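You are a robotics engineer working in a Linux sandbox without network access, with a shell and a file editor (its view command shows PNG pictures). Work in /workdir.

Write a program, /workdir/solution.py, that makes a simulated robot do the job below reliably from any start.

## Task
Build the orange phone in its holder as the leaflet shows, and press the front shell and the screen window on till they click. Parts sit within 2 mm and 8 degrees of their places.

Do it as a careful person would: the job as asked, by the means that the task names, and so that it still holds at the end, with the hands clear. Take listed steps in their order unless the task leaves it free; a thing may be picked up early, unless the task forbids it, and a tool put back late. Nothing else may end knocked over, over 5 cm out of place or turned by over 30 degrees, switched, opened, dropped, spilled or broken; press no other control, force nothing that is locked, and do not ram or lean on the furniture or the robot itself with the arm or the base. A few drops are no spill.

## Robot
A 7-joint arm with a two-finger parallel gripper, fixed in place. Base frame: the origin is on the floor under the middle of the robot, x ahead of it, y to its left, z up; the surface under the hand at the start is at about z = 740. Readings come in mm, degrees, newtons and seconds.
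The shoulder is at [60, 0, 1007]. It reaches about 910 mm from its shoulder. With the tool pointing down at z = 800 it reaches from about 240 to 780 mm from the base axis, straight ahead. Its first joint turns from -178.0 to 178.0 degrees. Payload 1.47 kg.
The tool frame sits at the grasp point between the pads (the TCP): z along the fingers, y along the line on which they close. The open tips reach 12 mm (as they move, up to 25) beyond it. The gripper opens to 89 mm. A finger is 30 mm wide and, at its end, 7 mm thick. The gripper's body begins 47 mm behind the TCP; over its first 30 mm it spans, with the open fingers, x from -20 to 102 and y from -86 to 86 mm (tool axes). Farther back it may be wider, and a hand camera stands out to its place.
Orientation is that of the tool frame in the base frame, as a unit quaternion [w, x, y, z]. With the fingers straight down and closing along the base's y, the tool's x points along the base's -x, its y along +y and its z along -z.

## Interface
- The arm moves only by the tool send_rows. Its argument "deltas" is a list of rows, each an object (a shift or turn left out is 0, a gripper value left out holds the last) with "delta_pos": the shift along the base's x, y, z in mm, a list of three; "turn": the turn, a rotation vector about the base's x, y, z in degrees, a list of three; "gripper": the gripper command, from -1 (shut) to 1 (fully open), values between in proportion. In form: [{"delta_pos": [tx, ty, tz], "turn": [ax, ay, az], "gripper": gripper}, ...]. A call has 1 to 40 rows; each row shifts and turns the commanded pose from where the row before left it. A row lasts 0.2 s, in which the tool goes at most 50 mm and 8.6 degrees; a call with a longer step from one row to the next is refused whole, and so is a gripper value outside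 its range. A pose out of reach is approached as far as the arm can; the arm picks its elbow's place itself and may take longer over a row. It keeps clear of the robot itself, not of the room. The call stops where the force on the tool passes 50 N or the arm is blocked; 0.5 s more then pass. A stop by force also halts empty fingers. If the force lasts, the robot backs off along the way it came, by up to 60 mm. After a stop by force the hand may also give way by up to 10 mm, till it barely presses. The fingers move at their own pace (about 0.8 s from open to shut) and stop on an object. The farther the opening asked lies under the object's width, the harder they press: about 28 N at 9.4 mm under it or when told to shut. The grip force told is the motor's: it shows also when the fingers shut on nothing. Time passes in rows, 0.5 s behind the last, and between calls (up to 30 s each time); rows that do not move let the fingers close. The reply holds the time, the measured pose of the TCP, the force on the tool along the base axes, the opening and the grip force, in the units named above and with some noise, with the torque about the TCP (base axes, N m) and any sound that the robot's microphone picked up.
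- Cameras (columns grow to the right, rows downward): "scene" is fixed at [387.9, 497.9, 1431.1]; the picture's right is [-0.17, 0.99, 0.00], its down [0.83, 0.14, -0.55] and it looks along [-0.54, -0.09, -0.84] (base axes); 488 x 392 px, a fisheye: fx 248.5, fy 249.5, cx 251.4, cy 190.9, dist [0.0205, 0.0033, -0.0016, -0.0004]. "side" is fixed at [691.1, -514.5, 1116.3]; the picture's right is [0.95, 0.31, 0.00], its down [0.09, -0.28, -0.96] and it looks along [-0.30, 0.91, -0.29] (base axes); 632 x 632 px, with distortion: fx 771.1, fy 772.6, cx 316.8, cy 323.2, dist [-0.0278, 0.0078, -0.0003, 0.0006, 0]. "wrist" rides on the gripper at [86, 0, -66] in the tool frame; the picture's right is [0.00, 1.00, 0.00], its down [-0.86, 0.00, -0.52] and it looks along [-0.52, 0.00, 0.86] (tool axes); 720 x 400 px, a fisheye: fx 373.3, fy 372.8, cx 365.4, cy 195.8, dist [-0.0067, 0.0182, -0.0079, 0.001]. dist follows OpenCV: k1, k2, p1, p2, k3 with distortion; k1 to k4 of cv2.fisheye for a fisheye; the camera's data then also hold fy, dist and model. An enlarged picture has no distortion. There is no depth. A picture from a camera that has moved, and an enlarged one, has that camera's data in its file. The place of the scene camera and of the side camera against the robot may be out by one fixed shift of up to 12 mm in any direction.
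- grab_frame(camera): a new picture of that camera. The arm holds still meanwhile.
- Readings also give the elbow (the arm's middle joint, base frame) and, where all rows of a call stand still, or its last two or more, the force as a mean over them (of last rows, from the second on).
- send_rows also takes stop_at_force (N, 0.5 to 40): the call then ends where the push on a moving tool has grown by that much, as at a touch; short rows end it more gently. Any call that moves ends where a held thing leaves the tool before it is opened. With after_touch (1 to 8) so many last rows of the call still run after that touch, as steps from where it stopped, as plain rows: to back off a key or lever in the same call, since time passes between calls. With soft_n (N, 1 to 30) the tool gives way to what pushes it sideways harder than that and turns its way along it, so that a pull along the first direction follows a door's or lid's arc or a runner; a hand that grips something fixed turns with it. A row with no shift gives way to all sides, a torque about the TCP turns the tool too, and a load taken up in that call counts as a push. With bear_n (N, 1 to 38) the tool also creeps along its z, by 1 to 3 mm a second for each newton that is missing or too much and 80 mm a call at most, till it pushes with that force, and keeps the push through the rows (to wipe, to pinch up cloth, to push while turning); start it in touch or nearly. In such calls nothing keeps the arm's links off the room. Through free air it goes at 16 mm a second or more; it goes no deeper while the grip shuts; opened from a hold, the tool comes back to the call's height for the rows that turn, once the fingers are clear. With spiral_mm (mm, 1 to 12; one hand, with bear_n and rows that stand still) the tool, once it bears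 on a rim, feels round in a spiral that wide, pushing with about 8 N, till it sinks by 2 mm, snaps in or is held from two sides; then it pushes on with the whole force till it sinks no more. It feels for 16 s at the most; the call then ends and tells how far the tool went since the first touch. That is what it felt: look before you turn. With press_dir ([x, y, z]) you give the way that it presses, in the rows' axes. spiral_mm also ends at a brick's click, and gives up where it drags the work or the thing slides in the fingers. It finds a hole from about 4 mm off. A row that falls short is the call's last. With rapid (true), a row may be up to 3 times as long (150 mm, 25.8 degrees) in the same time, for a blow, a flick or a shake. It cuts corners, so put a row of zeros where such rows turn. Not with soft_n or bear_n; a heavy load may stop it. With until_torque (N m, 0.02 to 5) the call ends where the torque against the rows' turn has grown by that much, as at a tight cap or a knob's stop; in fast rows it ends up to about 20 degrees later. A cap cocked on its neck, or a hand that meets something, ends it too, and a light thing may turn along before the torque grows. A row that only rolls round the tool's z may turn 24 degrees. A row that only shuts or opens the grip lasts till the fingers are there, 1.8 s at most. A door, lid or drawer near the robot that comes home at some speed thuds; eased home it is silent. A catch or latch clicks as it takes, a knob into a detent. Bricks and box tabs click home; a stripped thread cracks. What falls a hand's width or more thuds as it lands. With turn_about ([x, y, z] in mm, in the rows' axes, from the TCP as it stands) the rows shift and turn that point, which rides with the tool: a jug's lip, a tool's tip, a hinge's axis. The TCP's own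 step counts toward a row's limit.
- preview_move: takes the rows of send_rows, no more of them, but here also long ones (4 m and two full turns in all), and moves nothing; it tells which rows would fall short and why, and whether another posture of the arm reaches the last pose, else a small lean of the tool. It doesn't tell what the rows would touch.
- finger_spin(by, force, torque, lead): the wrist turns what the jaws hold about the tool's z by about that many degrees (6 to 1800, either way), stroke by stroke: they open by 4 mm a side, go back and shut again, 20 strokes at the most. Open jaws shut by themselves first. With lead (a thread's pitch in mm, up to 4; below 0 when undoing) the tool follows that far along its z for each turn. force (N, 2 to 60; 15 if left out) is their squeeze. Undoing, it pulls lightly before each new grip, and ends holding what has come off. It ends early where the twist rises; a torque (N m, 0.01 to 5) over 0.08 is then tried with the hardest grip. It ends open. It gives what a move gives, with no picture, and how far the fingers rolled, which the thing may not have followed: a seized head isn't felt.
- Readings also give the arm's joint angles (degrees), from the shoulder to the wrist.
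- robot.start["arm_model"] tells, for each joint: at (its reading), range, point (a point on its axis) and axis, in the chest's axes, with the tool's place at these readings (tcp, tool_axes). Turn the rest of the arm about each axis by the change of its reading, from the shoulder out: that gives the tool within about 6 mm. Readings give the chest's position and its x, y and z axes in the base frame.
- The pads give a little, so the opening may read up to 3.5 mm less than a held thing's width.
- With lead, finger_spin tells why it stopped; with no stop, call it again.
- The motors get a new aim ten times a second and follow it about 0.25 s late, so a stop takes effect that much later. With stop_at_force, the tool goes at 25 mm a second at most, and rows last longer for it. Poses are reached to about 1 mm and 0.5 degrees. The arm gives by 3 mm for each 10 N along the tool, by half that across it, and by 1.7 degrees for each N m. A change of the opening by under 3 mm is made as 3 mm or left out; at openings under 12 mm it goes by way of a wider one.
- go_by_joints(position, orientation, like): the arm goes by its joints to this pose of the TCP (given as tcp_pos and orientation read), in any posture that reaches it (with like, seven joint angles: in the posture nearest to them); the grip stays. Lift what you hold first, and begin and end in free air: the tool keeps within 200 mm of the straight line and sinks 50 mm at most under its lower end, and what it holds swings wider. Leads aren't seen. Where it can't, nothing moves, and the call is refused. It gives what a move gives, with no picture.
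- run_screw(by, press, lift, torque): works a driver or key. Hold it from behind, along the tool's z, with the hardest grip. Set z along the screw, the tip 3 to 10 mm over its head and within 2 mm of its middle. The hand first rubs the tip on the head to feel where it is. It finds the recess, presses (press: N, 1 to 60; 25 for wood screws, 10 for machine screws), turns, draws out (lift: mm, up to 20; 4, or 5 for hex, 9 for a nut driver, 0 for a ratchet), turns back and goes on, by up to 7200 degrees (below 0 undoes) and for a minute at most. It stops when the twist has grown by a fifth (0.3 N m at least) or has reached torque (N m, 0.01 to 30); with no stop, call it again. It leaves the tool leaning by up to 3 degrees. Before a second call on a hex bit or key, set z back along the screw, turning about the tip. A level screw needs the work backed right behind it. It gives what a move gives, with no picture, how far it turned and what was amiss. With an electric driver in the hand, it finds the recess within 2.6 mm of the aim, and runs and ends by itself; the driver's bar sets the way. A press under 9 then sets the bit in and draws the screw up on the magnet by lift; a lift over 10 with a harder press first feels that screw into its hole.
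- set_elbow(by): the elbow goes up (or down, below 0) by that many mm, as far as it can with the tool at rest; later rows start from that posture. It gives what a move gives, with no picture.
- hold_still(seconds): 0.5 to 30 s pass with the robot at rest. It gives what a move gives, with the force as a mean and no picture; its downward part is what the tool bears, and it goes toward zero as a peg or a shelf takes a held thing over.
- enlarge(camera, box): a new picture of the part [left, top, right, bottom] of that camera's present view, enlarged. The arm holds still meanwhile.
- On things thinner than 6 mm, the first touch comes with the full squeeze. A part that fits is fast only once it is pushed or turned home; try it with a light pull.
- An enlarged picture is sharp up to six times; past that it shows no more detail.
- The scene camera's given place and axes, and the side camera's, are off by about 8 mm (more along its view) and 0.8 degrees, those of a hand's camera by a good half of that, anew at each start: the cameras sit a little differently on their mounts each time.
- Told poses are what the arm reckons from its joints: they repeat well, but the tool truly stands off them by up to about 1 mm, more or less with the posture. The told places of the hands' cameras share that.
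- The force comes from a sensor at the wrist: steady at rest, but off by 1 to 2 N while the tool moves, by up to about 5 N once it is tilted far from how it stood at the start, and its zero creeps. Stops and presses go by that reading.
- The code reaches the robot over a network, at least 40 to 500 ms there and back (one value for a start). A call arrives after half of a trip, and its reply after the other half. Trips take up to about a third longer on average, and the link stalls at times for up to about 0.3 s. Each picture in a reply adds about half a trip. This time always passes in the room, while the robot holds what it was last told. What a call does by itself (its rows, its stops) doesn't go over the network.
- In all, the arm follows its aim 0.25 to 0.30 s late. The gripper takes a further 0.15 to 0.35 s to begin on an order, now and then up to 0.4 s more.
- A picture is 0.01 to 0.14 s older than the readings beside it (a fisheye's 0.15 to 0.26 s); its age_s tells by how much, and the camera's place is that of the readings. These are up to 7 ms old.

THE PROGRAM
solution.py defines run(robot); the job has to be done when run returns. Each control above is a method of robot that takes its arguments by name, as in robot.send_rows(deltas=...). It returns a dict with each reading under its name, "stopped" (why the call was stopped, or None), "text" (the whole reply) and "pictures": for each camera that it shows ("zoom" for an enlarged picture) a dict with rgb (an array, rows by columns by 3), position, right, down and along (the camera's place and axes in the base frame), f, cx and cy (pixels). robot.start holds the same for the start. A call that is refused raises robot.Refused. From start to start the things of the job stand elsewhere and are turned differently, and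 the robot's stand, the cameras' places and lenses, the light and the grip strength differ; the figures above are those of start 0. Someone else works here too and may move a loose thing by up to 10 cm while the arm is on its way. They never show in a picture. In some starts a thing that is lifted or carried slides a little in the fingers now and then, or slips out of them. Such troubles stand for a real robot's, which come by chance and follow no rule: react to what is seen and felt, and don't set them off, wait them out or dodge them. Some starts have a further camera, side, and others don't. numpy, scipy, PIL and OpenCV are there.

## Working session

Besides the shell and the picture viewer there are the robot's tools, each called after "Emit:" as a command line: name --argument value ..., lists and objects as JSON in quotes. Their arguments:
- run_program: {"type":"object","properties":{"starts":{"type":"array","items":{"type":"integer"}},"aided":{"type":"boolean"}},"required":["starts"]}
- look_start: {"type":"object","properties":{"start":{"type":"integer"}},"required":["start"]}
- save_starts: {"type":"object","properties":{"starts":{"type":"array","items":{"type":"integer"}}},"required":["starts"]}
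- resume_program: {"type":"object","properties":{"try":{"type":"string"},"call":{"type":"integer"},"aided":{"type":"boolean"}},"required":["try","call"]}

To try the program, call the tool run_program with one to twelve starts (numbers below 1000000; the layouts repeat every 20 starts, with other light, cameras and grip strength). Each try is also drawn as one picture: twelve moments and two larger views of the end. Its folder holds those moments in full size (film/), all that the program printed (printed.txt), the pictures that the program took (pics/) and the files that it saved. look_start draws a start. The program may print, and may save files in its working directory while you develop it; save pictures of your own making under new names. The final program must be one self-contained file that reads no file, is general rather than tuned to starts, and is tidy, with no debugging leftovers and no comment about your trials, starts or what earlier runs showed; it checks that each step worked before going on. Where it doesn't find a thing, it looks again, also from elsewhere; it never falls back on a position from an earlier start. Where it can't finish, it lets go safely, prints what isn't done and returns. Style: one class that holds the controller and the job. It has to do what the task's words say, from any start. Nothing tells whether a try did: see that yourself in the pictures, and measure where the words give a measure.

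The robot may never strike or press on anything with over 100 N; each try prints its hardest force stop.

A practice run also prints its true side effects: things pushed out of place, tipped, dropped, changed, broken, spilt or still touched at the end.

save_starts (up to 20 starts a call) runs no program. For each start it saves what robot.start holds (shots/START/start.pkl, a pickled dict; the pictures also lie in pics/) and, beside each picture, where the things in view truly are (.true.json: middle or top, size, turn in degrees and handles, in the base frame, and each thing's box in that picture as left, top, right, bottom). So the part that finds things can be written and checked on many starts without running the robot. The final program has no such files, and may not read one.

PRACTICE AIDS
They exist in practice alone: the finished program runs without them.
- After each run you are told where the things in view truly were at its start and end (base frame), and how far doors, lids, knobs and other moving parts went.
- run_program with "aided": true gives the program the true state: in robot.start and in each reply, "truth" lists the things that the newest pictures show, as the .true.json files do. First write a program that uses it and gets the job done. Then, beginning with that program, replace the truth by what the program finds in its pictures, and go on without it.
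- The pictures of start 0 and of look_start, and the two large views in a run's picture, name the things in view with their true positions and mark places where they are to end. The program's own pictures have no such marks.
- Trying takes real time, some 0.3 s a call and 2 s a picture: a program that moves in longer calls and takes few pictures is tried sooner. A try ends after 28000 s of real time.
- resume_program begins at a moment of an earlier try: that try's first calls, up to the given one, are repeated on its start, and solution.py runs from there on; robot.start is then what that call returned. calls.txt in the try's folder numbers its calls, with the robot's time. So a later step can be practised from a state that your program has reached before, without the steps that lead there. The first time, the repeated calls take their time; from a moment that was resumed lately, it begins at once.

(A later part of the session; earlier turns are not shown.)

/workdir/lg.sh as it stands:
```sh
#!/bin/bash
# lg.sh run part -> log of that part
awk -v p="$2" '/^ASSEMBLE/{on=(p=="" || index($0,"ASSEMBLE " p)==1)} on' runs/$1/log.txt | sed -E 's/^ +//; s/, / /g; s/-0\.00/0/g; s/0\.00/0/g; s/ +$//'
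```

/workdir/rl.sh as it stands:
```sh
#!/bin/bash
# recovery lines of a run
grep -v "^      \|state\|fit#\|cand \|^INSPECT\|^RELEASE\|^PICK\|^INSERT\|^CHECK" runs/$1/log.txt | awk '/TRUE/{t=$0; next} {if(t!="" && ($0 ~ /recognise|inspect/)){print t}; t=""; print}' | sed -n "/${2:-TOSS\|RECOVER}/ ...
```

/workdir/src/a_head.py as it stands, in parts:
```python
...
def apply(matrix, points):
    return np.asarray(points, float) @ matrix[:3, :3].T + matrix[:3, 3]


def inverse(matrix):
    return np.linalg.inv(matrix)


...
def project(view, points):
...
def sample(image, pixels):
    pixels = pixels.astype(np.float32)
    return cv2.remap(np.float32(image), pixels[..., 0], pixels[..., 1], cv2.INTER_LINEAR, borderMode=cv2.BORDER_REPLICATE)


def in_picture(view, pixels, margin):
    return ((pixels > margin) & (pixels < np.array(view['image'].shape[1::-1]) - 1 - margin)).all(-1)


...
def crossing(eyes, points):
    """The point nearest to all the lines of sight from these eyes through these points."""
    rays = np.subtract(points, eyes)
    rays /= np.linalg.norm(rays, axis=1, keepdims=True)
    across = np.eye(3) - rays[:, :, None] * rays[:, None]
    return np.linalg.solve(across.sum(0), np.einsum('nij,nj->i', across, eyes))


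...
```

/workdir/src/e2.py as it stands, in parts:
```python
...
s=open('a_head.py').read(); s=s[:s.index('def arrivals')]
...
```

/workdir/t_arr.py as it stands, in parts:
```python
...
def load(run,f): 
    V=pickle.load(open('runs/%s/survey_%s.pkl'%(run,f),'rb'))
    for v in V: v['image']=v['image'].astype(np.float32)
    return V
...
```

Emit:
run_program --starts '[1043,1044,1046,1049,1050,1051,1056,1057,1058,1059]' --aided true

```text
start 1043: the program ran to its end; ended at 2139 s after 803 calls; force stops 0; side effects: none; picture: runs/028_start1043/film.png
truly, at the start (base frame, mm): rear housing middle [519.0, 483.0, 752.0], turned -45.0 degrees; phone cell middle [769.0, 294.0, 756.0], turned -47.0 degrees; ringer middle [813.0, 253.0, 756.0], turned -47.0 degrees; vibrator motor middle [676.0, 200.0, 756.0], turned -47.0 degrees; rear camera middle [717.0, 157.0, 756.0], turned -47.0 degrees; torch diode middle [640.0, 166.0, 756.0], turned -47.0 degrees; torch diode middle [681.0, 122.0, 756.0], turned -47.0 degrees; earphone connector middle [756.0, 110.0, 756.0], turned -47.0 degrees; aerial strip middle [733.0, 221.0, 756.0], turned -47.0 degrees; charging connector middle [721.0, 77.0, 756.0], turned -47.0 degrees; mouthpiece capsule middle [604.0, 131.0, 756.0], turned -47.0 degrees; main board middle [833.0, 180.0, 754.0], turned -47.0 degrees; phone screen middle [430.0, 393.0, 755.0], turned -45.0 degrees; earpiece middle [645.0, 88.0, 755.0], turned -47.0 degrees; call key strip middle [444.0, 276.0, 757.0], turned -45.0 degrees; number pad middle [376.0, 338.0, 757.0], turned -45.0 degrees
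truly, at the end (base frame, mm): rear housing middle [639.0, 300.0, 756.0], turned -45.0 degrees; phone cell middle [769.0, 294.0, 756.0], turned -47.0 degrees; ringer middle [813.0, 253.0, 756.0], turned -47.0 degrees; vibrator motor middle [669.0, 308.0, 755.0], turned -45.0 degrees; rear camera middle [717.0, 157.0, 756.0], turned -47.0 degrees; torch diode middle [639.0, 166.0, 756.0], turned -47.0 degrees; torch diode middle [681.0, 122.0, 756.0], turned -47.0 degrees; earphone connector middle [756.0, 110.0, 756.0], turned -47.0 degrees; aerial strip middle [733.0, 221.0, 756.0], turned -47.0 degrees; charging connector middle [721.0, 77.0, 756.0], turned -47.0 degrees; mouthpiece capsule middle [604.0, 131.0, 756.0], turned -47.0 degrees; main board middle [638.0, 300.0, 760.0], turned -45.0 degrees; phone screen middle [431.0, 394.0, 755.0], turned -45.0 degrees; earpiece middle [645.0, 88.0, 755.0], turned -47.0 degrees; call key strip middle [577.0, 312.0, 752.0], turned -28.0 degrees; number pad middle [487.0, 451.0, 750.0], turned 136.0 degrees
toss housing:2/2R2 toss motor:2/2R2 toss toss FAIL window:1/0R18 | fitted 5

start 1044: the program ran to its end; ended at 1052 s after 440 calls; force stops 0; side effects: none; picture: runs/028_start1044/film.png
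truly, at the start (base frame, mm): rear housing middle [514.0, 128.0, 752.0], turned -92.0 degrees; phone cell middle [538.0, -200.0, 756.0], turned -85.0 degrees; ringer middle [548.0, -260.0, 756.0], turned -85.0 degrees; vibrator motor middle [407.0, -216.0, 756.0], turned -85.0 degrees; rear camera middle [412.0, -275.0, 756.0], turned -85.0 degrees; torch diode middle [357.0, -220.0, 756.0], turned -85.0 degrees; torch diode middle [363.0, -280.0, 756.0], turned -85.0 degrees; earphone connector middle [414.0, -336.0, 756.0], turned -85.0 degrees; aerial strip middle [465.0, -235.0, 756.0], turned -85.0 degrees; charging connector middle [366.0, -340.0, 756.0], turned -85.0 degrees; mouthpiece capsule middle [308.0, -224.0, 756.0], turned -85.0 degrees; main board middle [517.0, -329.0, 754.0], turned -85.0 degrees; phone screen middle [388.0, 132.0, 755.0], turned -92.0 degrees; earpiece middle [313.0, -284.0, 755.0], turned -85.0 degrees; call key strip middle [311.0, 43.0, 757.0], turned -92.0 degrees; number pad middle [311.0, 135.0, 757.0], turned -92.0 degrees
truly, at the end (base frame, mm): rear housing middle [464.0, -90.0, 756.0], turned -90.0 degrees; phone cell middle [538.0, -200.0, 756.0], turned -85.0 degrees; ringer middle [548.0, -260.0, 756.0], turned -85.0 degrees; vibrator motor middle [407.0, -216.0, 756.0], turned -85.0 degrees; rear camera middle [412.0, -275.0, 756.0], turned -85.0 degrees; torch diode middle [357.0, -220.0, 756.0], turned -85.0 degrees; torch diode middle [363.0, -280.0, 756.0], turned -85.0 degrees; earphone connector middle [414.0, -336.0, 756.0], turned -85.0 degrees; aerial strip middle [415.0, -90.0, 755.0], turned -90.0 degrees; charging connector middle [366.0, -340.0, 756.0], turned -85.0 degrees; mouthpiece capsule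 middle [308.0, -224.0, 756.0], turned -85.0 degrees; main board middle [463.0, -90.0, 760.0], turned -90.0 degrees; phone screen middle [388.0, 132.0, 755.0], turned -92.0 degrees; earpiece middle [313.0, -284.0, 755.0], turned -85.0 degrees; call key strip middle [449.0, -90.0, 763.0], turned -90.0 degrees; number pad middle [311.0, 135.0, 757.0], turned -92.0 degrees
toss housing:2/2R1 toss aerial:2/2R1 toss call ke:2/2R1 toss window:2/4R1 | fitted 6

start 1046: the program ran to its end; ended at 1112 s after 455 calls; force stops 0; side effects: none; picture: runs/028_start1046/film.png
truly, at the start (base frame, mm): rear housing middle [513.0, 36.0, 752.0], turned -88.0 degrees; phone cell middle [547.0, -281.0, 756.0], turned -91.0 degrees; ringer middle [551.0, -341.0, 756.0], turned -91.0 degrees; vibrator motor middle [415.0, -283.0, 756.0], turned -91.0 degrees; rear camera middle [415.0, -343.0, 756.0], turned -91.0 degrees; torch diode middle [365.0, -283.0, 756.0], turned -91.0 degrees; torch diode middle [365.0, -343.0, 756.0], turned -91.0 degrees; earphone connector middle [410.0, -403.0, 756.0], turned -91.0 degrees; aerial strip middle [471.0, -308.0, 756.0], turned -91.0 degrees; charging connector middle [362.0, -403.0, 756.0], turned -91.0 degrees; mouthpiece capsule middle [315.0, -282.0, 756.0], turned -91.0 degrees; main board middle [514.0, -406.0, 754.0], turned -91.0 degrees; phone screen middle [387.0, 31.0, 755.0], turned -88.0 degrees; earpiece middle [315.0, -342.0, 755.0], turned -91.0 degrees; call key strip middle [317.0, -64.0, 757.0], turned -88.0 degrees; number pad middle [310.0, 28.0, 757.0], turned -88.0 degrees
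truly, at the end (base frame, mm): rear housing middle [464.0, -190.0, 756.0], turned -90.0 degrees; phone cell middle [547.0, -281.0, 756.0], turned -91.0 degrees; ringer middle [551.0, -341.0, 756.0], turned -91.0 degrees; vibrator motor middle [415.0, -283.0, 756.0], turned -91.0 degrees; rear camera middle [511.0, -192.0, 755.0], turned -90.0 degrees; torch diode middle [365.0, -283.0, 756.0], turned -91.0 degrees; torch diode middle [365.0, -343.0, 756.0], turned -91.0 degrees; earphone connector middle [410.0, -403.0, 756.0], turned -91.0 degrees; aerial strip middle [471.0, -308.0, 756.0], turned -91.0 degrees; charging connector middle [362.0, -403.0, 756.0], turned -91.0 degrees; mouthpiece capsule middle [315.0, -282.0, 756.0], turned -91.0 degrees; main board middle [464.0, -190.0, 760.0], turned -90.0 degrees; phone screen middle [488.0, -190.0, 762.0], turned -90.0 degrees; earpiece middle [315.0, -342.0, 755.0], turned -91.0 degrees; call key strip middle [316.0, -63.0, 757.0], turned -88.0 degrees; number pad middle [310.0, 29.0, 757.0], turned -88.0 degrees
toss housing:2/2R1 toss camera:2/2R1 toss screen:2/2R1 toss window:2/2R2 | fitted 6

start 1049: the program ran to its end; ended at 2067 s after 796 calls; force stops 0; side effects: none; picture: runs/028_start1049/film.png
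truly, at the start (base frame, mm): rear housing middle [421.0, 448.0, 752.0], turned -47.0 degrees; phone cell middle [648.0, 251.0, 756.0], turned -44.0 degrees; ringer middle [694.0, 212.0, 756.0], turned -44.0 degrees; vibrator motor middle [560.0, 153.0, 756.0], turned -44.0 degrees; rear camera middle [603.0, 112.0, 756.0], turned -44.0 degrees; torch diode middle [525.0, 117.0, 756.0], turned -44.0 degrees; torch diode middle [568.0, 76.0, 756.0], turned -44.0 degrees; earphone connector middle [643.0, 67.0, 756.0], turned -44.0 degrees; aerial strip middle [616.0, 177.0, 756.0], turned -44.0 degrees; charging connector middle [610.0, 32.0, 756.0], turned -44.0 degrees; mouthpiece capsule middle [490.0, 81.0, 756.0], turned -44.0 degrees; main board middle [717.0, 140.0, 754.0], turned -44.0 degrees; phone screen middle [329.0, 361.0, 755.0], turned -47.0 degrees; earpiece middle [533.0, 40.0, 755.0], turned -44.0 degrees; call key strip middle [339.0, 244.0, 757.0], turned -47.0 degrees; number pad middle [273.0, 308.0, 757.0], turned -47.0 degrees
truly, at the end (base frame, mm): rear housing middle [533.0, 265.0, 756.0], turned -45.0 degrees; phone cell middle [523.0, 255.0, 755.0], turned -45.0 degrees; ringer middle [397.0, 423.0, 749.0], turned -169.0 degrees; vibrator motor middle [560.0, 153.0, 756.0], turned -44.0 degrees; rear camera middle [603.0, 112.0, 756.0], turned -44.0 degrees; torch diode middle [525.0, 117.0, 756.0], turned -44.0 degrees; torch diode middle [568.0, 76.0, 756.0], turned -44.0 degrees; earphone connector middle [643.0, 67.0, 756.0], turned -44.0 degrees; aerial strip middle [616.0, 177.0, 756.0], turned -44.0 degrees; charging connector middle [610.0, 32.0, 756.0], turned -44.0 degrees; mouthpiece capsule middle [490.0, 81.0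, 756.0], turned -44.0 degrees; main board middle [532.0, 265.0, 760.0], turned -45.0 degrees; phone screen middle [330.0, 361.0, 755.0], turned -47.0 degrees; earpiece middle [533.0, 40.0, 755.0], turned -44.0 degrees; call key strip middle [339.0, 244.0, 757.0], turned -47.0 degrees; number pad middle [274.0, 308.0, 757.0], turned -47.0 degrees
housing:1/4 toss cell:2/2R1 toss drag drag drag FAIL ringer:1/17R20 toss shell:2/2R1 toss window:2/2R1 | fitted 6

start 1050: the program ran to its end; ended at 1889 s after 606 calls; force stops 0; side effects: none; picture: runs/028_start1050/film.png
truly, at the start (base frame, mm): rear housing middle [524.0, 483.0, 752.0], turned -47.0 degrees; phone cell middle [782.0, 282.0, 756.0], turned -45.0 degrees; ringer middle [827.0, 243.0, 756.0], turned -45.0 degrees; vibrator motor middle [691.0, 187.0, 756.0], turned -45.0 degrees; rear camera middle [734.0, 144.0, 756.0], turned -45.0 degrees; torch diode middle [656.0, 151.0, 756.0], turned -45.0 degrees; torch diode middle [698.0, 109.0, 756.0], turned -45.0 degrees; earphone connector middle [773.0, 99.0, 756.0], turned -45.0 degrees; aerial strip middle [748.0, 209.0, 756.0], turned -45.0 degrees; charging connector middle [739.0, 65.0, 756.0], turned -45.0 degrees; mouthpiece capsule middle [620.0, 116.0, 756.0], turned -45.0 degrees; main board middle [848.0, 171.0, 754.0], turned -45.0 degrees; phone screen middle [431.0, 397.0, 755.0], turned -47.0 degrees; earpiece middle [663.0, 74.0, 755.0], turned -45.0 degrees; call key strip middle [439.0, 279.0, 757.0], turned -47.0 degrees; number pad middle [375.0, 345.0, 757.0], turned -47.0 degrees
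truly, at the end (base frame, mm): rear housing middle [639.0, 300.0, 756.0], turned -45.0 degrees; phone cell middle [782.0, 282.0, 756.0], turned -45.0 degrees; ringer middle [740.0, 374.0, 743.0], turned 157.0 degrees; vibrator motor middle [691.0, 187.0, 756.0], turned -45.0 degrees; rear camera middle [734.0, 144.0, 756.0], turned -45.0 degrees; torch diode middle [656.0, 151.0, 756.0], turned -45.0 degrees; torch diode middle [698.0, 109.0, 756.0], turned -45.0 degrees; earphone connector middle [773.0, 99.0, 756.0], turned -45.0 degrees; aerial strip middle [748.0, 209.0, 756.0], turned -45.0 degrees; charging connector middle [739.0, 65.0, 756.0], turned -45.0 degrees; mouthpiece capsule middle [620.0, 116.0, 756.0], turned -45.0 degrees; main board middle [639.0, 299.0, 760.0], turned -45.0 degrees; phone screen middle [431.0, 397.0, 755.0], turned -47.0 degrees; earpiece middle [663.0, 74.0, 755.0], turned -45.0 degrees; call key strip middle [628.0, 289.0, 763.0], turned -45.0 degrees; number pad middle [375.0, 345.0, 757.0], turned -47.0 degrees
toss housing:2/2R1 toss FAIL ringer:1/0R20 toss LOST call ke:3/3R2 toss window:1/0 | fitted 6

start 1051: the program ran to its end; ended at 1468 s after 545 calls; force stops 0; side effects: none; picture: runs/028_start1051/film.png
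truly, at the start (base frame, mm): rear housing middle [384.0, 409.0, 752.0], turned -46.0 degrees; phone cell middle [629.0, 217.0, 756.0], turned -42.0 degrees; ringer middle [676.0, 180.0, 756.0], turned -42.0 degrees; vibrator motor middle [543.0, 117.0, 756.0], turned -42.0 degrees; rear camera middle [588.0, 77.0, 756.0], turned -42.0 degrees; torch diode middle [510.0, 80.0, 756.0], turned -42.0 degrees; torch diode middle [554.0, 40.0, 756.0], turned -42.0 degrees; earphone connector middle [629.0, 33.0, 756.0], turned -42.0 degrees; aerial strip middle [599.0, 142.0, 756.0], turned -42.0 degrees; charging connector middle [597.0, -2.0, 756.0], turned -42.0 degrees; mouthpiece capsule middle [476.0, 43.0, 756.0], turned -42.0 degrees; main board middle [701.0, 109.0, 754.0], turned -42.0 degrees; phone screen middle [294.0, 321.0, 755.0], turned -46.0 degrees; earpiece middle [520.0, 3.0, 755.0], turned -42.0 degrees; call key strip middle [305.0, 203.0, 757.0], turned -46.0 degrees; number pad middle [239.0, 267.0, 757.0], turned -46.0 degrees
truly, at the end (base frame, mm): rear housing middle [497.0, 229.0, 756.0], turned -45.0 degrees; phone cell middle [629.0, 217.0, 756.0], turned -42.0 degrees; ringer middle [667.0, 189.0, 753.0], turned -38.0 degrees; vibrator motor middle [543.0, 117.0, 756.0], turned -42.0 degrees; rear camera middle [532.0, 261.0, 755.0], turned 135.0 degrees; torch diode middle [510.0, 80.0, 756.0], turned -42.0 degrees; torch diode middle [554.0, 40.0, 756.0], turned -42.0 degrees; earphone connector middle [629.0, 33.0, 756.0], turned -42.0 degrees; aerial strip middle [574.0, 161.0, 750.0], turned 32.0 degrees; charging connector middle [597.0, -2.0, 756.0], turned -42.0 degrees; mouthpiece capsule middle [476.0, 43.0, 756.0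], turned -42.0 degrees; main board middle [497.0, 229.0, 760.0], turned -45.0 degrees; phone screen middle [294.0, 321.0, 755.0], turned -46.0 degrees; earpiece middle [520.0, 3.0, 755.0], turned -42.0 degrees; call key strip middle [305.0, 203.0, 757.0], turned -46.0 degrees; number pad middle [239.0, 267.0, 757.0], turned -46.0 degrees
toss camera:2/2R1 toss board:2/2R2 toss shell:2/2R1 toss drag window:2/2R2 | fitted 5

start 1056: the program ran to its end; ended at 1145 s after 468 calls; force stops 0; side effects: none; picture: runs/028_start1056/film.png
truly, at the start (base frame, mm): rear housing middle [399.0, 525.0, 752.0], turned -44.0 degrees; phone cell middle [676.0, 307.0, 756.0], turned -43.0 degrees; ringer middle [722.0, 269.0, 756.0], turned -43.0 degrees; vibrator motor middle [588.0, 209.0, 756.0], turned -43.0 degrees; rear camera middle [631.0, 167.0, 756.0], turned -43.0 degrees; torch diode middle [553.0, 172.0, 756.0], turned -43.0 degrees; torch diode middle [597.0, 131.0, 756.0], turned -43.0 degrees; earphone connector middle [672.0, 123.0, 756.0], turned -43.0 degrees; aerial strip middle [644.0, 233.0, 756.0], turned -43.0 degrees; charging connector middle [639.0, 88.0, 756.0], turned -43.0 degrees; mouthpiece capsule middle [519.0, 136.0, 756.0], turned -43.0 degrees; main board middle [745.0, 197.0, 754.0], turned -43.0 degrees; phone screen middle [311.0, 434.0, 755.0], turned -44.0 degrees; earpiece middle [563.0, 95.0, 755.0], turned -43.0 degrees; call key strip middle [326.0, 317.0, 757.0], turned -44.0 degrees; number pad middle [258.0, 379.0, 757.0], turned -44.0 degrees
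truly, at the end (base frame, mm): rear housing middle [533.0, 335.0, 756.0], turned -45.0 degrees; phone cell middle [676.0, 307.0, 756.0], turned -43.0 degrees; ringer middle [722.0, 269.0, 756.0], turned -43.0 degrees; vibrator motor middle [588.0, 209.0, 756.0], turned -43.0 degrees; rear camera middle [631.0, 167.0, 756.0], turned -43.0 degrees; torch diode middle [553.0, 172.0, 756.0], turned -43.0 degrees; torch diode middle [597.0, 131.0, 756.0], turned -43.0 degrees; earphone connector middle [383.0, 510.0, 750.0], turned 136.0 degrees; aerial strip middle [644.0, 233.0, 756.0], turned -43.0 degrees; charging connector middle [639.0, 88.0, 756.0], turned -43.0 degrees; mouthpiece capsule middle [519.0, 136.0, 756.0], turned -43.0 degrees; main board middle [533.0, 335.0, 760.0], turned -45.0 degrees; phone screen middle [311.0, 434.0, 755.0], turned -44.0 degrees; earpiece middle [563.0, 95.0, 755.0], turned -43.0 degrees; call key strip middle [523.0, 325.0, 763.0], turned -45.0 degrees; number pad middle [258.0, 379.0, 757.0], turned -44.0 degrees
toss housing:2/2R1 toss FAIL earphon:1/3R3 toss call ke:2/2R1 toss window:2/2R1 | fitted 6

start 1057: the program ran to its end; ended at 1733 s after 490 calls; force stops 0; side effects: none; picture: runs/028_start1057/film.png
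truly, at the start (base frame, mm): rear housing middle [424.0, 383.0, 752.0], turned -45.0 degrees; phone cell middle [681.0, 169.0, 756.0], turned -47.0 degrees; ringer middle [724.0, 128.0, 756.0], turned -47.0 degrees; vibrator motor middle [587.0, 77.0, 756.0], turned -47.0 degrees; rear camera middle [628.0, 33.0, 756.0], turned -47.0 degrees; torch diode middle [550.0, 43.0, 756.0], turned -47.0 degrees; torch diode middle [591.0, -1.0, 756.0], turned -47.0 degrees; earphone connector middle [666.0, -14.0, 756.0], turned -47.0 degrees; aerial strip middle [644.0, 97.0, 756.0], turned -47.0 degrees; charging connector middle [630.0, -47.0, 756.0], turned -47.0 degrees; mouthpiece capsule middle [514.0, 8.0, 756.0], turned -47.0 degrees; main board middle [743.0, 55.0, 754.0], turned -47.0 degrees; phone screen middle [334.0, 293.0, 755.0], turned -45.0 degrees; earpiece middle [554.0, -35.0, 755.0], turned -47.0 degrees; call key strip middle [347.0, 176.0, 757.0], turned -45.0 degrees; number pad middle [280.0, 239.0, 757.0], turned -45.0 degrees
truly, at the end (base frame, mm): rear housing middle [533.0, 194.0, 756.0], turned -45.0 degrees; phone cell middle [681.0, 169.0, 756.0], turned -47.0 degrees; ringer middle [724.0, 128.0, 756.0], turned -47.0 degrees; vibrator motor middle [587.0, 77.0, 756.0], turned -47.0 degrees; rear camera middle [628.0, 33.0, 756.0], turned -47.0 degrees; torch diode middle [550.0, 43.0, 756.0], turned -47.0 degrees; torch diode middle [591.0, -1.0, 756.0], turned -47.0 degrees; earphone connector middle [553.0, 241.0, 755.0], turned -46.0 degrees; aerial strip middle [644.0, 97.0, 756.0], turned -47.0 degrees; charging connector middle [630.0, -47.0, 756.0], turned -47.0 degrees; mouthpiece capsule middle [513.0, 8.0, 756.0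], turned -47.0 degrees; main board middle [533.0, 194.0, 760.0], turned -45.0 degrees; phone screen middle [335.0, 294.0, 755.0], turned -45.0 degrees; earpiece middle [554.0, -35.0, 755.0], turned -47.0 degrees; call key strip middle [347.0, 176.0, 757.0], turned -45.0 degrees; number pad middle [502.0, 163.0, 763.0], turned -45.0 degrees
toss earphon:2/2R1 toss board:2/2R1 toss number :2/2R1 toss FAIL window:1/0R20 | fitted 6

start 1058: the program ran to its end; ended at 1470 s after 578 calls; force stops 0; side effects: none; picture: runs/028_start1058/film.png
truly, at the start (base frame, mm): rear housing middle [338.0, 509.0, 752.0], turned -44.0 degrees; phone cell middle [594.0, 325.0, 756.0], turned -44.0 degrees; ringer middle [640.0, 287.0, 756.0], turned -44.0 degrees; vibrator motor middle [505.0, 227.0, 756.0], turned -44.0 degrees; rear camera middle [549.0, 186.0, 756.0], turned -44.0 degrees; torch diode middle [471.0, 191.0, 756.0], turned -44.0 degrees; torch diode middle [514.0, 150.0, 756.0], turned -44.0 degrees; earphone connector middle [589.0, 141.0, 756.0], turned -44.0 degrees; aerial strip middle [561.0, 251.0, 756.0], turned -44.0 degrees; charging connector middle [556.0, 107.0, 756.0], turned -44.0 degrees; mouthpiece capsule middle [436.0, 155.0, 756.0], turned -44.0 degrees; main board middle [663.0, 215.0, 754.0], turned -44.0 degrees; phone screen middle [251.0, 418.0, 755.0], turned -44.0 degrees; earpiece middle [479.0, 114.0, 755.0], turned -44.0 degrees; call key strip middle [266.0, 301.0, 757.0], turned -44.0 degrees; number pad middle [198.0, 363.0, 757.0], turned -44.0 degrees
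truly, at the end (base frame, mm): rear housing middle [462.0, 335.0, 756.0], turned -45.0 degrees; phone cell middle [452.0, 326.0, 755.0], turned -45.0 degrees; ringer middle [640.0, 287.0, 756.0], turned -44.0 degrees; vibrator motor middle [493.0, 343.0, 755.0], turned -45.0 degrees; rear camera middle [549.0, 186.0, 756.0], turned -44.0 degrees; torch diode middle [471.0, 191.0, 756.0], turned -44.0 degrees; torch diode middle [514.0, 150.0, 756.0], turned -44.0 degrees; earphone connector middle [589.0, 141.0, 756.0], turned -44.0 degrees; aerial strip middle [561.0, 251.0, 756.0], turned -44.0 degrees; charging connector middle [556.0, 107.0, 756.0], turned -44.0 degrees; mouthpiece capsule middle [436.0, 155.0, 756.0], turned -44.0 degrees; main board middle [463.0, 335.0, 760.0], turned -45.0 degrees; phone screen middle [251.0, 418.0, 755.0], turned -44.0 degrees; earpiece middle [479.0, 114.0, 755.0], turned -44.0 degrees; call key strip middle [453.0, 325.0, 763.0], turned -45.0 degrees; number pad middle [198.0, 363.0, 757.0], turned -44.0 degrees
toss cell:3/3R2 toss motor:2/2R1 toss call ke:2/3R2 toss window:1/0 | fitted 7

start 1059: the program ran to its end; ended at 1686 s after 720 calls; force stops 0; side effects: none; picture: runs/028_start1059/film.png
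truly, at the start (base frame, mm): rear housing middle [303.0, 496.0, 752.0], turned -44.0 degrees; phone cell middle [563.0, 270.0, 756.0], turned -45.0 degrees; ringer middle [608.0, 230.0, 756.0], turned -45.0 degrees; vibrator motor middle [472.0, 174.0, 756.0], turned -45.0 degrees; rear camera middle [515.0, 131.0, 756.0], turned -45.0 degrees; torch diode middle [437.0, 138.0, 756.0], turned -45.0 degrees; torch diode middle [479.0, 96.0, 756.0], turned -45.0 degrees; earphone connector middle [554.0, 86.0, 756.0], turned -45.0 degrees; aerial strip middle [529.0, 196.0, 756.0], turned -45.0 degrees; charging connector middle [520.0, 52.0, 756.0], turned -45.0 degrees; mouthpiece capsule middle [402.0, 103.0, 756.0], turned -45.0 degrees; main board middle [629.0, 158.0, 754.0], turned -45.0 degrees; phone screen middle [216.0, 404.0, 755.0], turned -44.0 degrees; earpiece middle [444.0, 61.0, 755.0], turned -45.0 degrees; call key strip middle [232.0, 287.0, 757.0], turned -44.0 degrees; number pad middle [163.0, 349.0, 757.0], turned -44.0 degrees
truly, at the end (base frame, mm): rear housing middle [427.0, 300.0, 756.0], turned -45.0 degrees; phone cell middle [563.0, 270.0, 756.0], turned -45.0 degrees; ringer middle [608.0, 230.0, 756.0], turned -45.0 degrees; vibrator motor middle [472.0, 174.0, 756.0], turned -45.0 degrees; rear camera middle [461.0, 331.0, 755.0], turned 45.0 degrees; torch diode middle [437.0, 138.0, 756.0], turned -45.0 degrees; torch diode middle [479.0, 96.0, 756.0], turned -45.0 degrees; earphone connector middle [554.0, 86.0, 756.0], turned -45.0 degrees; aerial strip middle [529.0, 196.0, 756.0], turned -45.0 degrees; charging connector middle [520.0, 52.0, 756.0], turned -45.0 degrees; mouthpiece capsule middle [402.0, 103.0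, 756.0], turned -45.0 degrees; main board middle [427.0, 300.0, 760.0], turned -45.0 degrees; phone screen middle [216.0, 404.0, 755.0], turned -44.0 degrees; earpiece middle [444.0, 61.0, 755.0], turned -45.0 degrees; call key strip middle [232.0, 287.0, 757.0], turned -44.0 degrees; number pad middle [163.0, 349.0, 757.0], turned -44.0 degrees
toss housing:2/3R1 toss camera:2/2R1 toss shell:2/3R1 toss drag FAIL window:1/0R18 | fitted 5
```

```bash
cd /workdir; f(){ ./rl.sh 028_start$1 "$2" | grep -v "recognise\|^EXAMINE\|^   touch False" | sed 's/\[-\?0.0 -\?0.0 /[/; s/ proud.*//' | cut -c1-120 | sed -n "$3"; echo; }; f 1049 "TOSS ringer" 1,30p; f 1050 "TOSS ringer" 1,10p; f 1056 "TOSS earphone" 1,30p
```

```text
TOSS ringer [83.4 30.0 0] 25
RECOVER ringer
   arrivals#224 ['[83.0 30]', '[153.0 78]']
   TRUE [83.8 30.2 -1] yaw 139 tilt 180 [746.0, 752.0]
   examine ('back', '[83.1 30.6 -4][-0]')
RESCUE ('ringer', 'back') [83.1 30.6 -4][-0] 0
   grips [(0, 20, 0, '1.1'), (-225, 20, 0, '0.5'), (-210, 20, 0, '0.5'), (-150, 20, 0, '0.5'), (-135, 20, 0, '0.5')]
   touch True part-seat [-197.7 -12.8 -6] [-0.2 0.0 -31]
   TRUE [-210.5 14.6 -1] yaw 108 tilt 180 [746.0, 752.0]
   examine ('back', '[-210.8 16.0 -4][-31]')
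RESCUE ('ringer', 'back') [-210.8 16.0 -4][-31] 0
   grips [(0, 58, 72, '0.5'), (0, 20, 0, '0.5'), (15, 20, 0, '0.5'), (30, 20, 0, '0.5'), (45, 20, 0, '0.5')]
   touch True tip -3.8
   touch True part-seat [-198.4 -13.3 1] [-56.1 -54.3 75]
   TRUE [-206.9 18.1 -1] yaw -127 tilt 180 [746.0, 752.0]
   examine ('back', '[-207.4 18.6 -4][87]')
RESCUE ('ringer', 'back') [-207.4 18.6 -4][87] 0
   grips [(0, 58, 72, '0.5'), (0, 20, 0, '0.5'), (15, 20, 0, '0.5'), (30, 20, 0, '0.5'), (45, 20, 0, '0.5')]
   touch True part-seat [-198.7 -12.5 2] [-56.1 -54.6 75]
   TRUE [-209.0 16.0 -1] yaw -126 tilt 180 [746.0, 752.0]
   examine ('back', '[-209.4 16.6 -4][88]')
RESCUE ('ringer', 'back') [-209.4 16.6 -4][88] 0
   grips [(0, 58, 72, '0.5'), (0, 20, 0, '0.5'), (15, 20, 0, '0.5'), (30, 20, 0, '0.5'), (45, 20, 0, '0.5')]
   touch True tip -3.8
   touch True part-seat [-198.1 -11.8 2] [-56.3 -54.8 75]
   TRUE [-209.0 16.0 -1] yaw -127 tilt 180 [746.0, 752.0]
   examine ('back', '[-209.3 16.6 -4][88]')
RESCUE ('ringer', 'back') [-209.3 16.6 -4][88] 1
   grips [(0, 58, 72, '0.5'), (0, 20, 0, '0.5'), (15, 20, 0, '0.5'), (30, 20, 0, '0.5'), (45, 20, 0, '0.5')]
   touch True part-seat [-197.6 -11.9 -6] [-0.1 0.1 -31]

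TOSS ringer [22.0 66.4 0] 25
RECOVER ringer
   arrivals#136 ['[20.5 122]', '[176.1 95]']
   TRUE [18.6 123.9 -7] yaw -158 tilt 0 [740.0, 746.0]
   examine ('top', '[18.9 124.0 -10][0]')
RESCUE ('ringer', 'top') [18.9 124.0 -10][0] 0
   drag False [18.9 124.0 -10][0]
   grips []
   TRUE [18.6 123.9 -7] yaw -158 tilt 0 [740.0, 746.0]
   examine ('top', '[18.7 123.9 -10][0]')

TOSS earphone connector [28.1 46.7 0] 55
RECOVER earphone connector
   arrivals#132 ['[17.5 43]']
   TRUE [21.4 40.7 7] yaw 91 tilt 90 [754.0, 762.0]
   examine ('side', '[20.1 41.3 4][-6]')
RESCUE ('earphone connector', 'side') [20.1 41.3 4][-6] 0
   grips [(0, 20, 0, '2.3'), (90, 20, 0, '0.6'), (-90, 20, 0, '0.6'), (0, 32, 0, '2.3'), (90, 32, 0, '0.6')]
   touch True part-seat [-209.5 -43.6 -6] [-0.0 -0.3 0]
   TRUE [-227.3 3.5 -0] yaw 141 tilt 90 [746.0, 754.0]
   examine ('side', '[-228.4 3.4 -4][0]')
RESCUE ('earphone connector', 'side') [-228.4 3.4 -4][0] 0
   grips [(0, 58, 72, '0.5'), (0, 20, 0, '0.5'), (-180, 20, 0, '0.5'), (0, 32, 0, '0.5'), (0, 45, 0, '0.5')]
   touch True tip -4.5
   touch True part-seat [-210.3 -43.4 0] [-71.7 -0.3 0]
   TRUE [-229.5 16.9 -0] yaw 92 tilt 90 [746.0, 754.0]
   examine None
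   arrivals#173 ['[-230.2 17]', '[-142.7 -104]', '[-213.4 -96]']
   TRUE [-229.5 16.9 -0] yaw 92 tilt 90 [746.0, 754.0]
   examine ('side', '[-230.4 17.3 -4][13]')
RESCUE ('earphone connector', 'side') [-230.4 17.3 -4][13] 0
   grips [(0, 58, 72, '0.5'), (0, 20, 0, '0.5'), (-180, 20, 0, '0.5'), (0, 32, 0, '0.5'), (0, 45, 0, '0.5')]
   touch True tip -3.7
   touch True part-seat [-210.0 -44.0 0] [-71.9 -0.3 0]
   TRUE [-228.8 16.2 -0] yaw 151 tilt 90 [746.0, 754.0]
   examine None
   arrivals#197 ['[-151.4 -96]', '[-130.1 -106]', '[-216.0 -85]']
   TRUE [-228.8 16.2 -0] yaw 151 tilt 90 [746.0, 754.0]
   examine None
   TRUE [-228.8 16.2 -0] yaw 151 tilt 90 [746.0, 754.0]
   examine None
```

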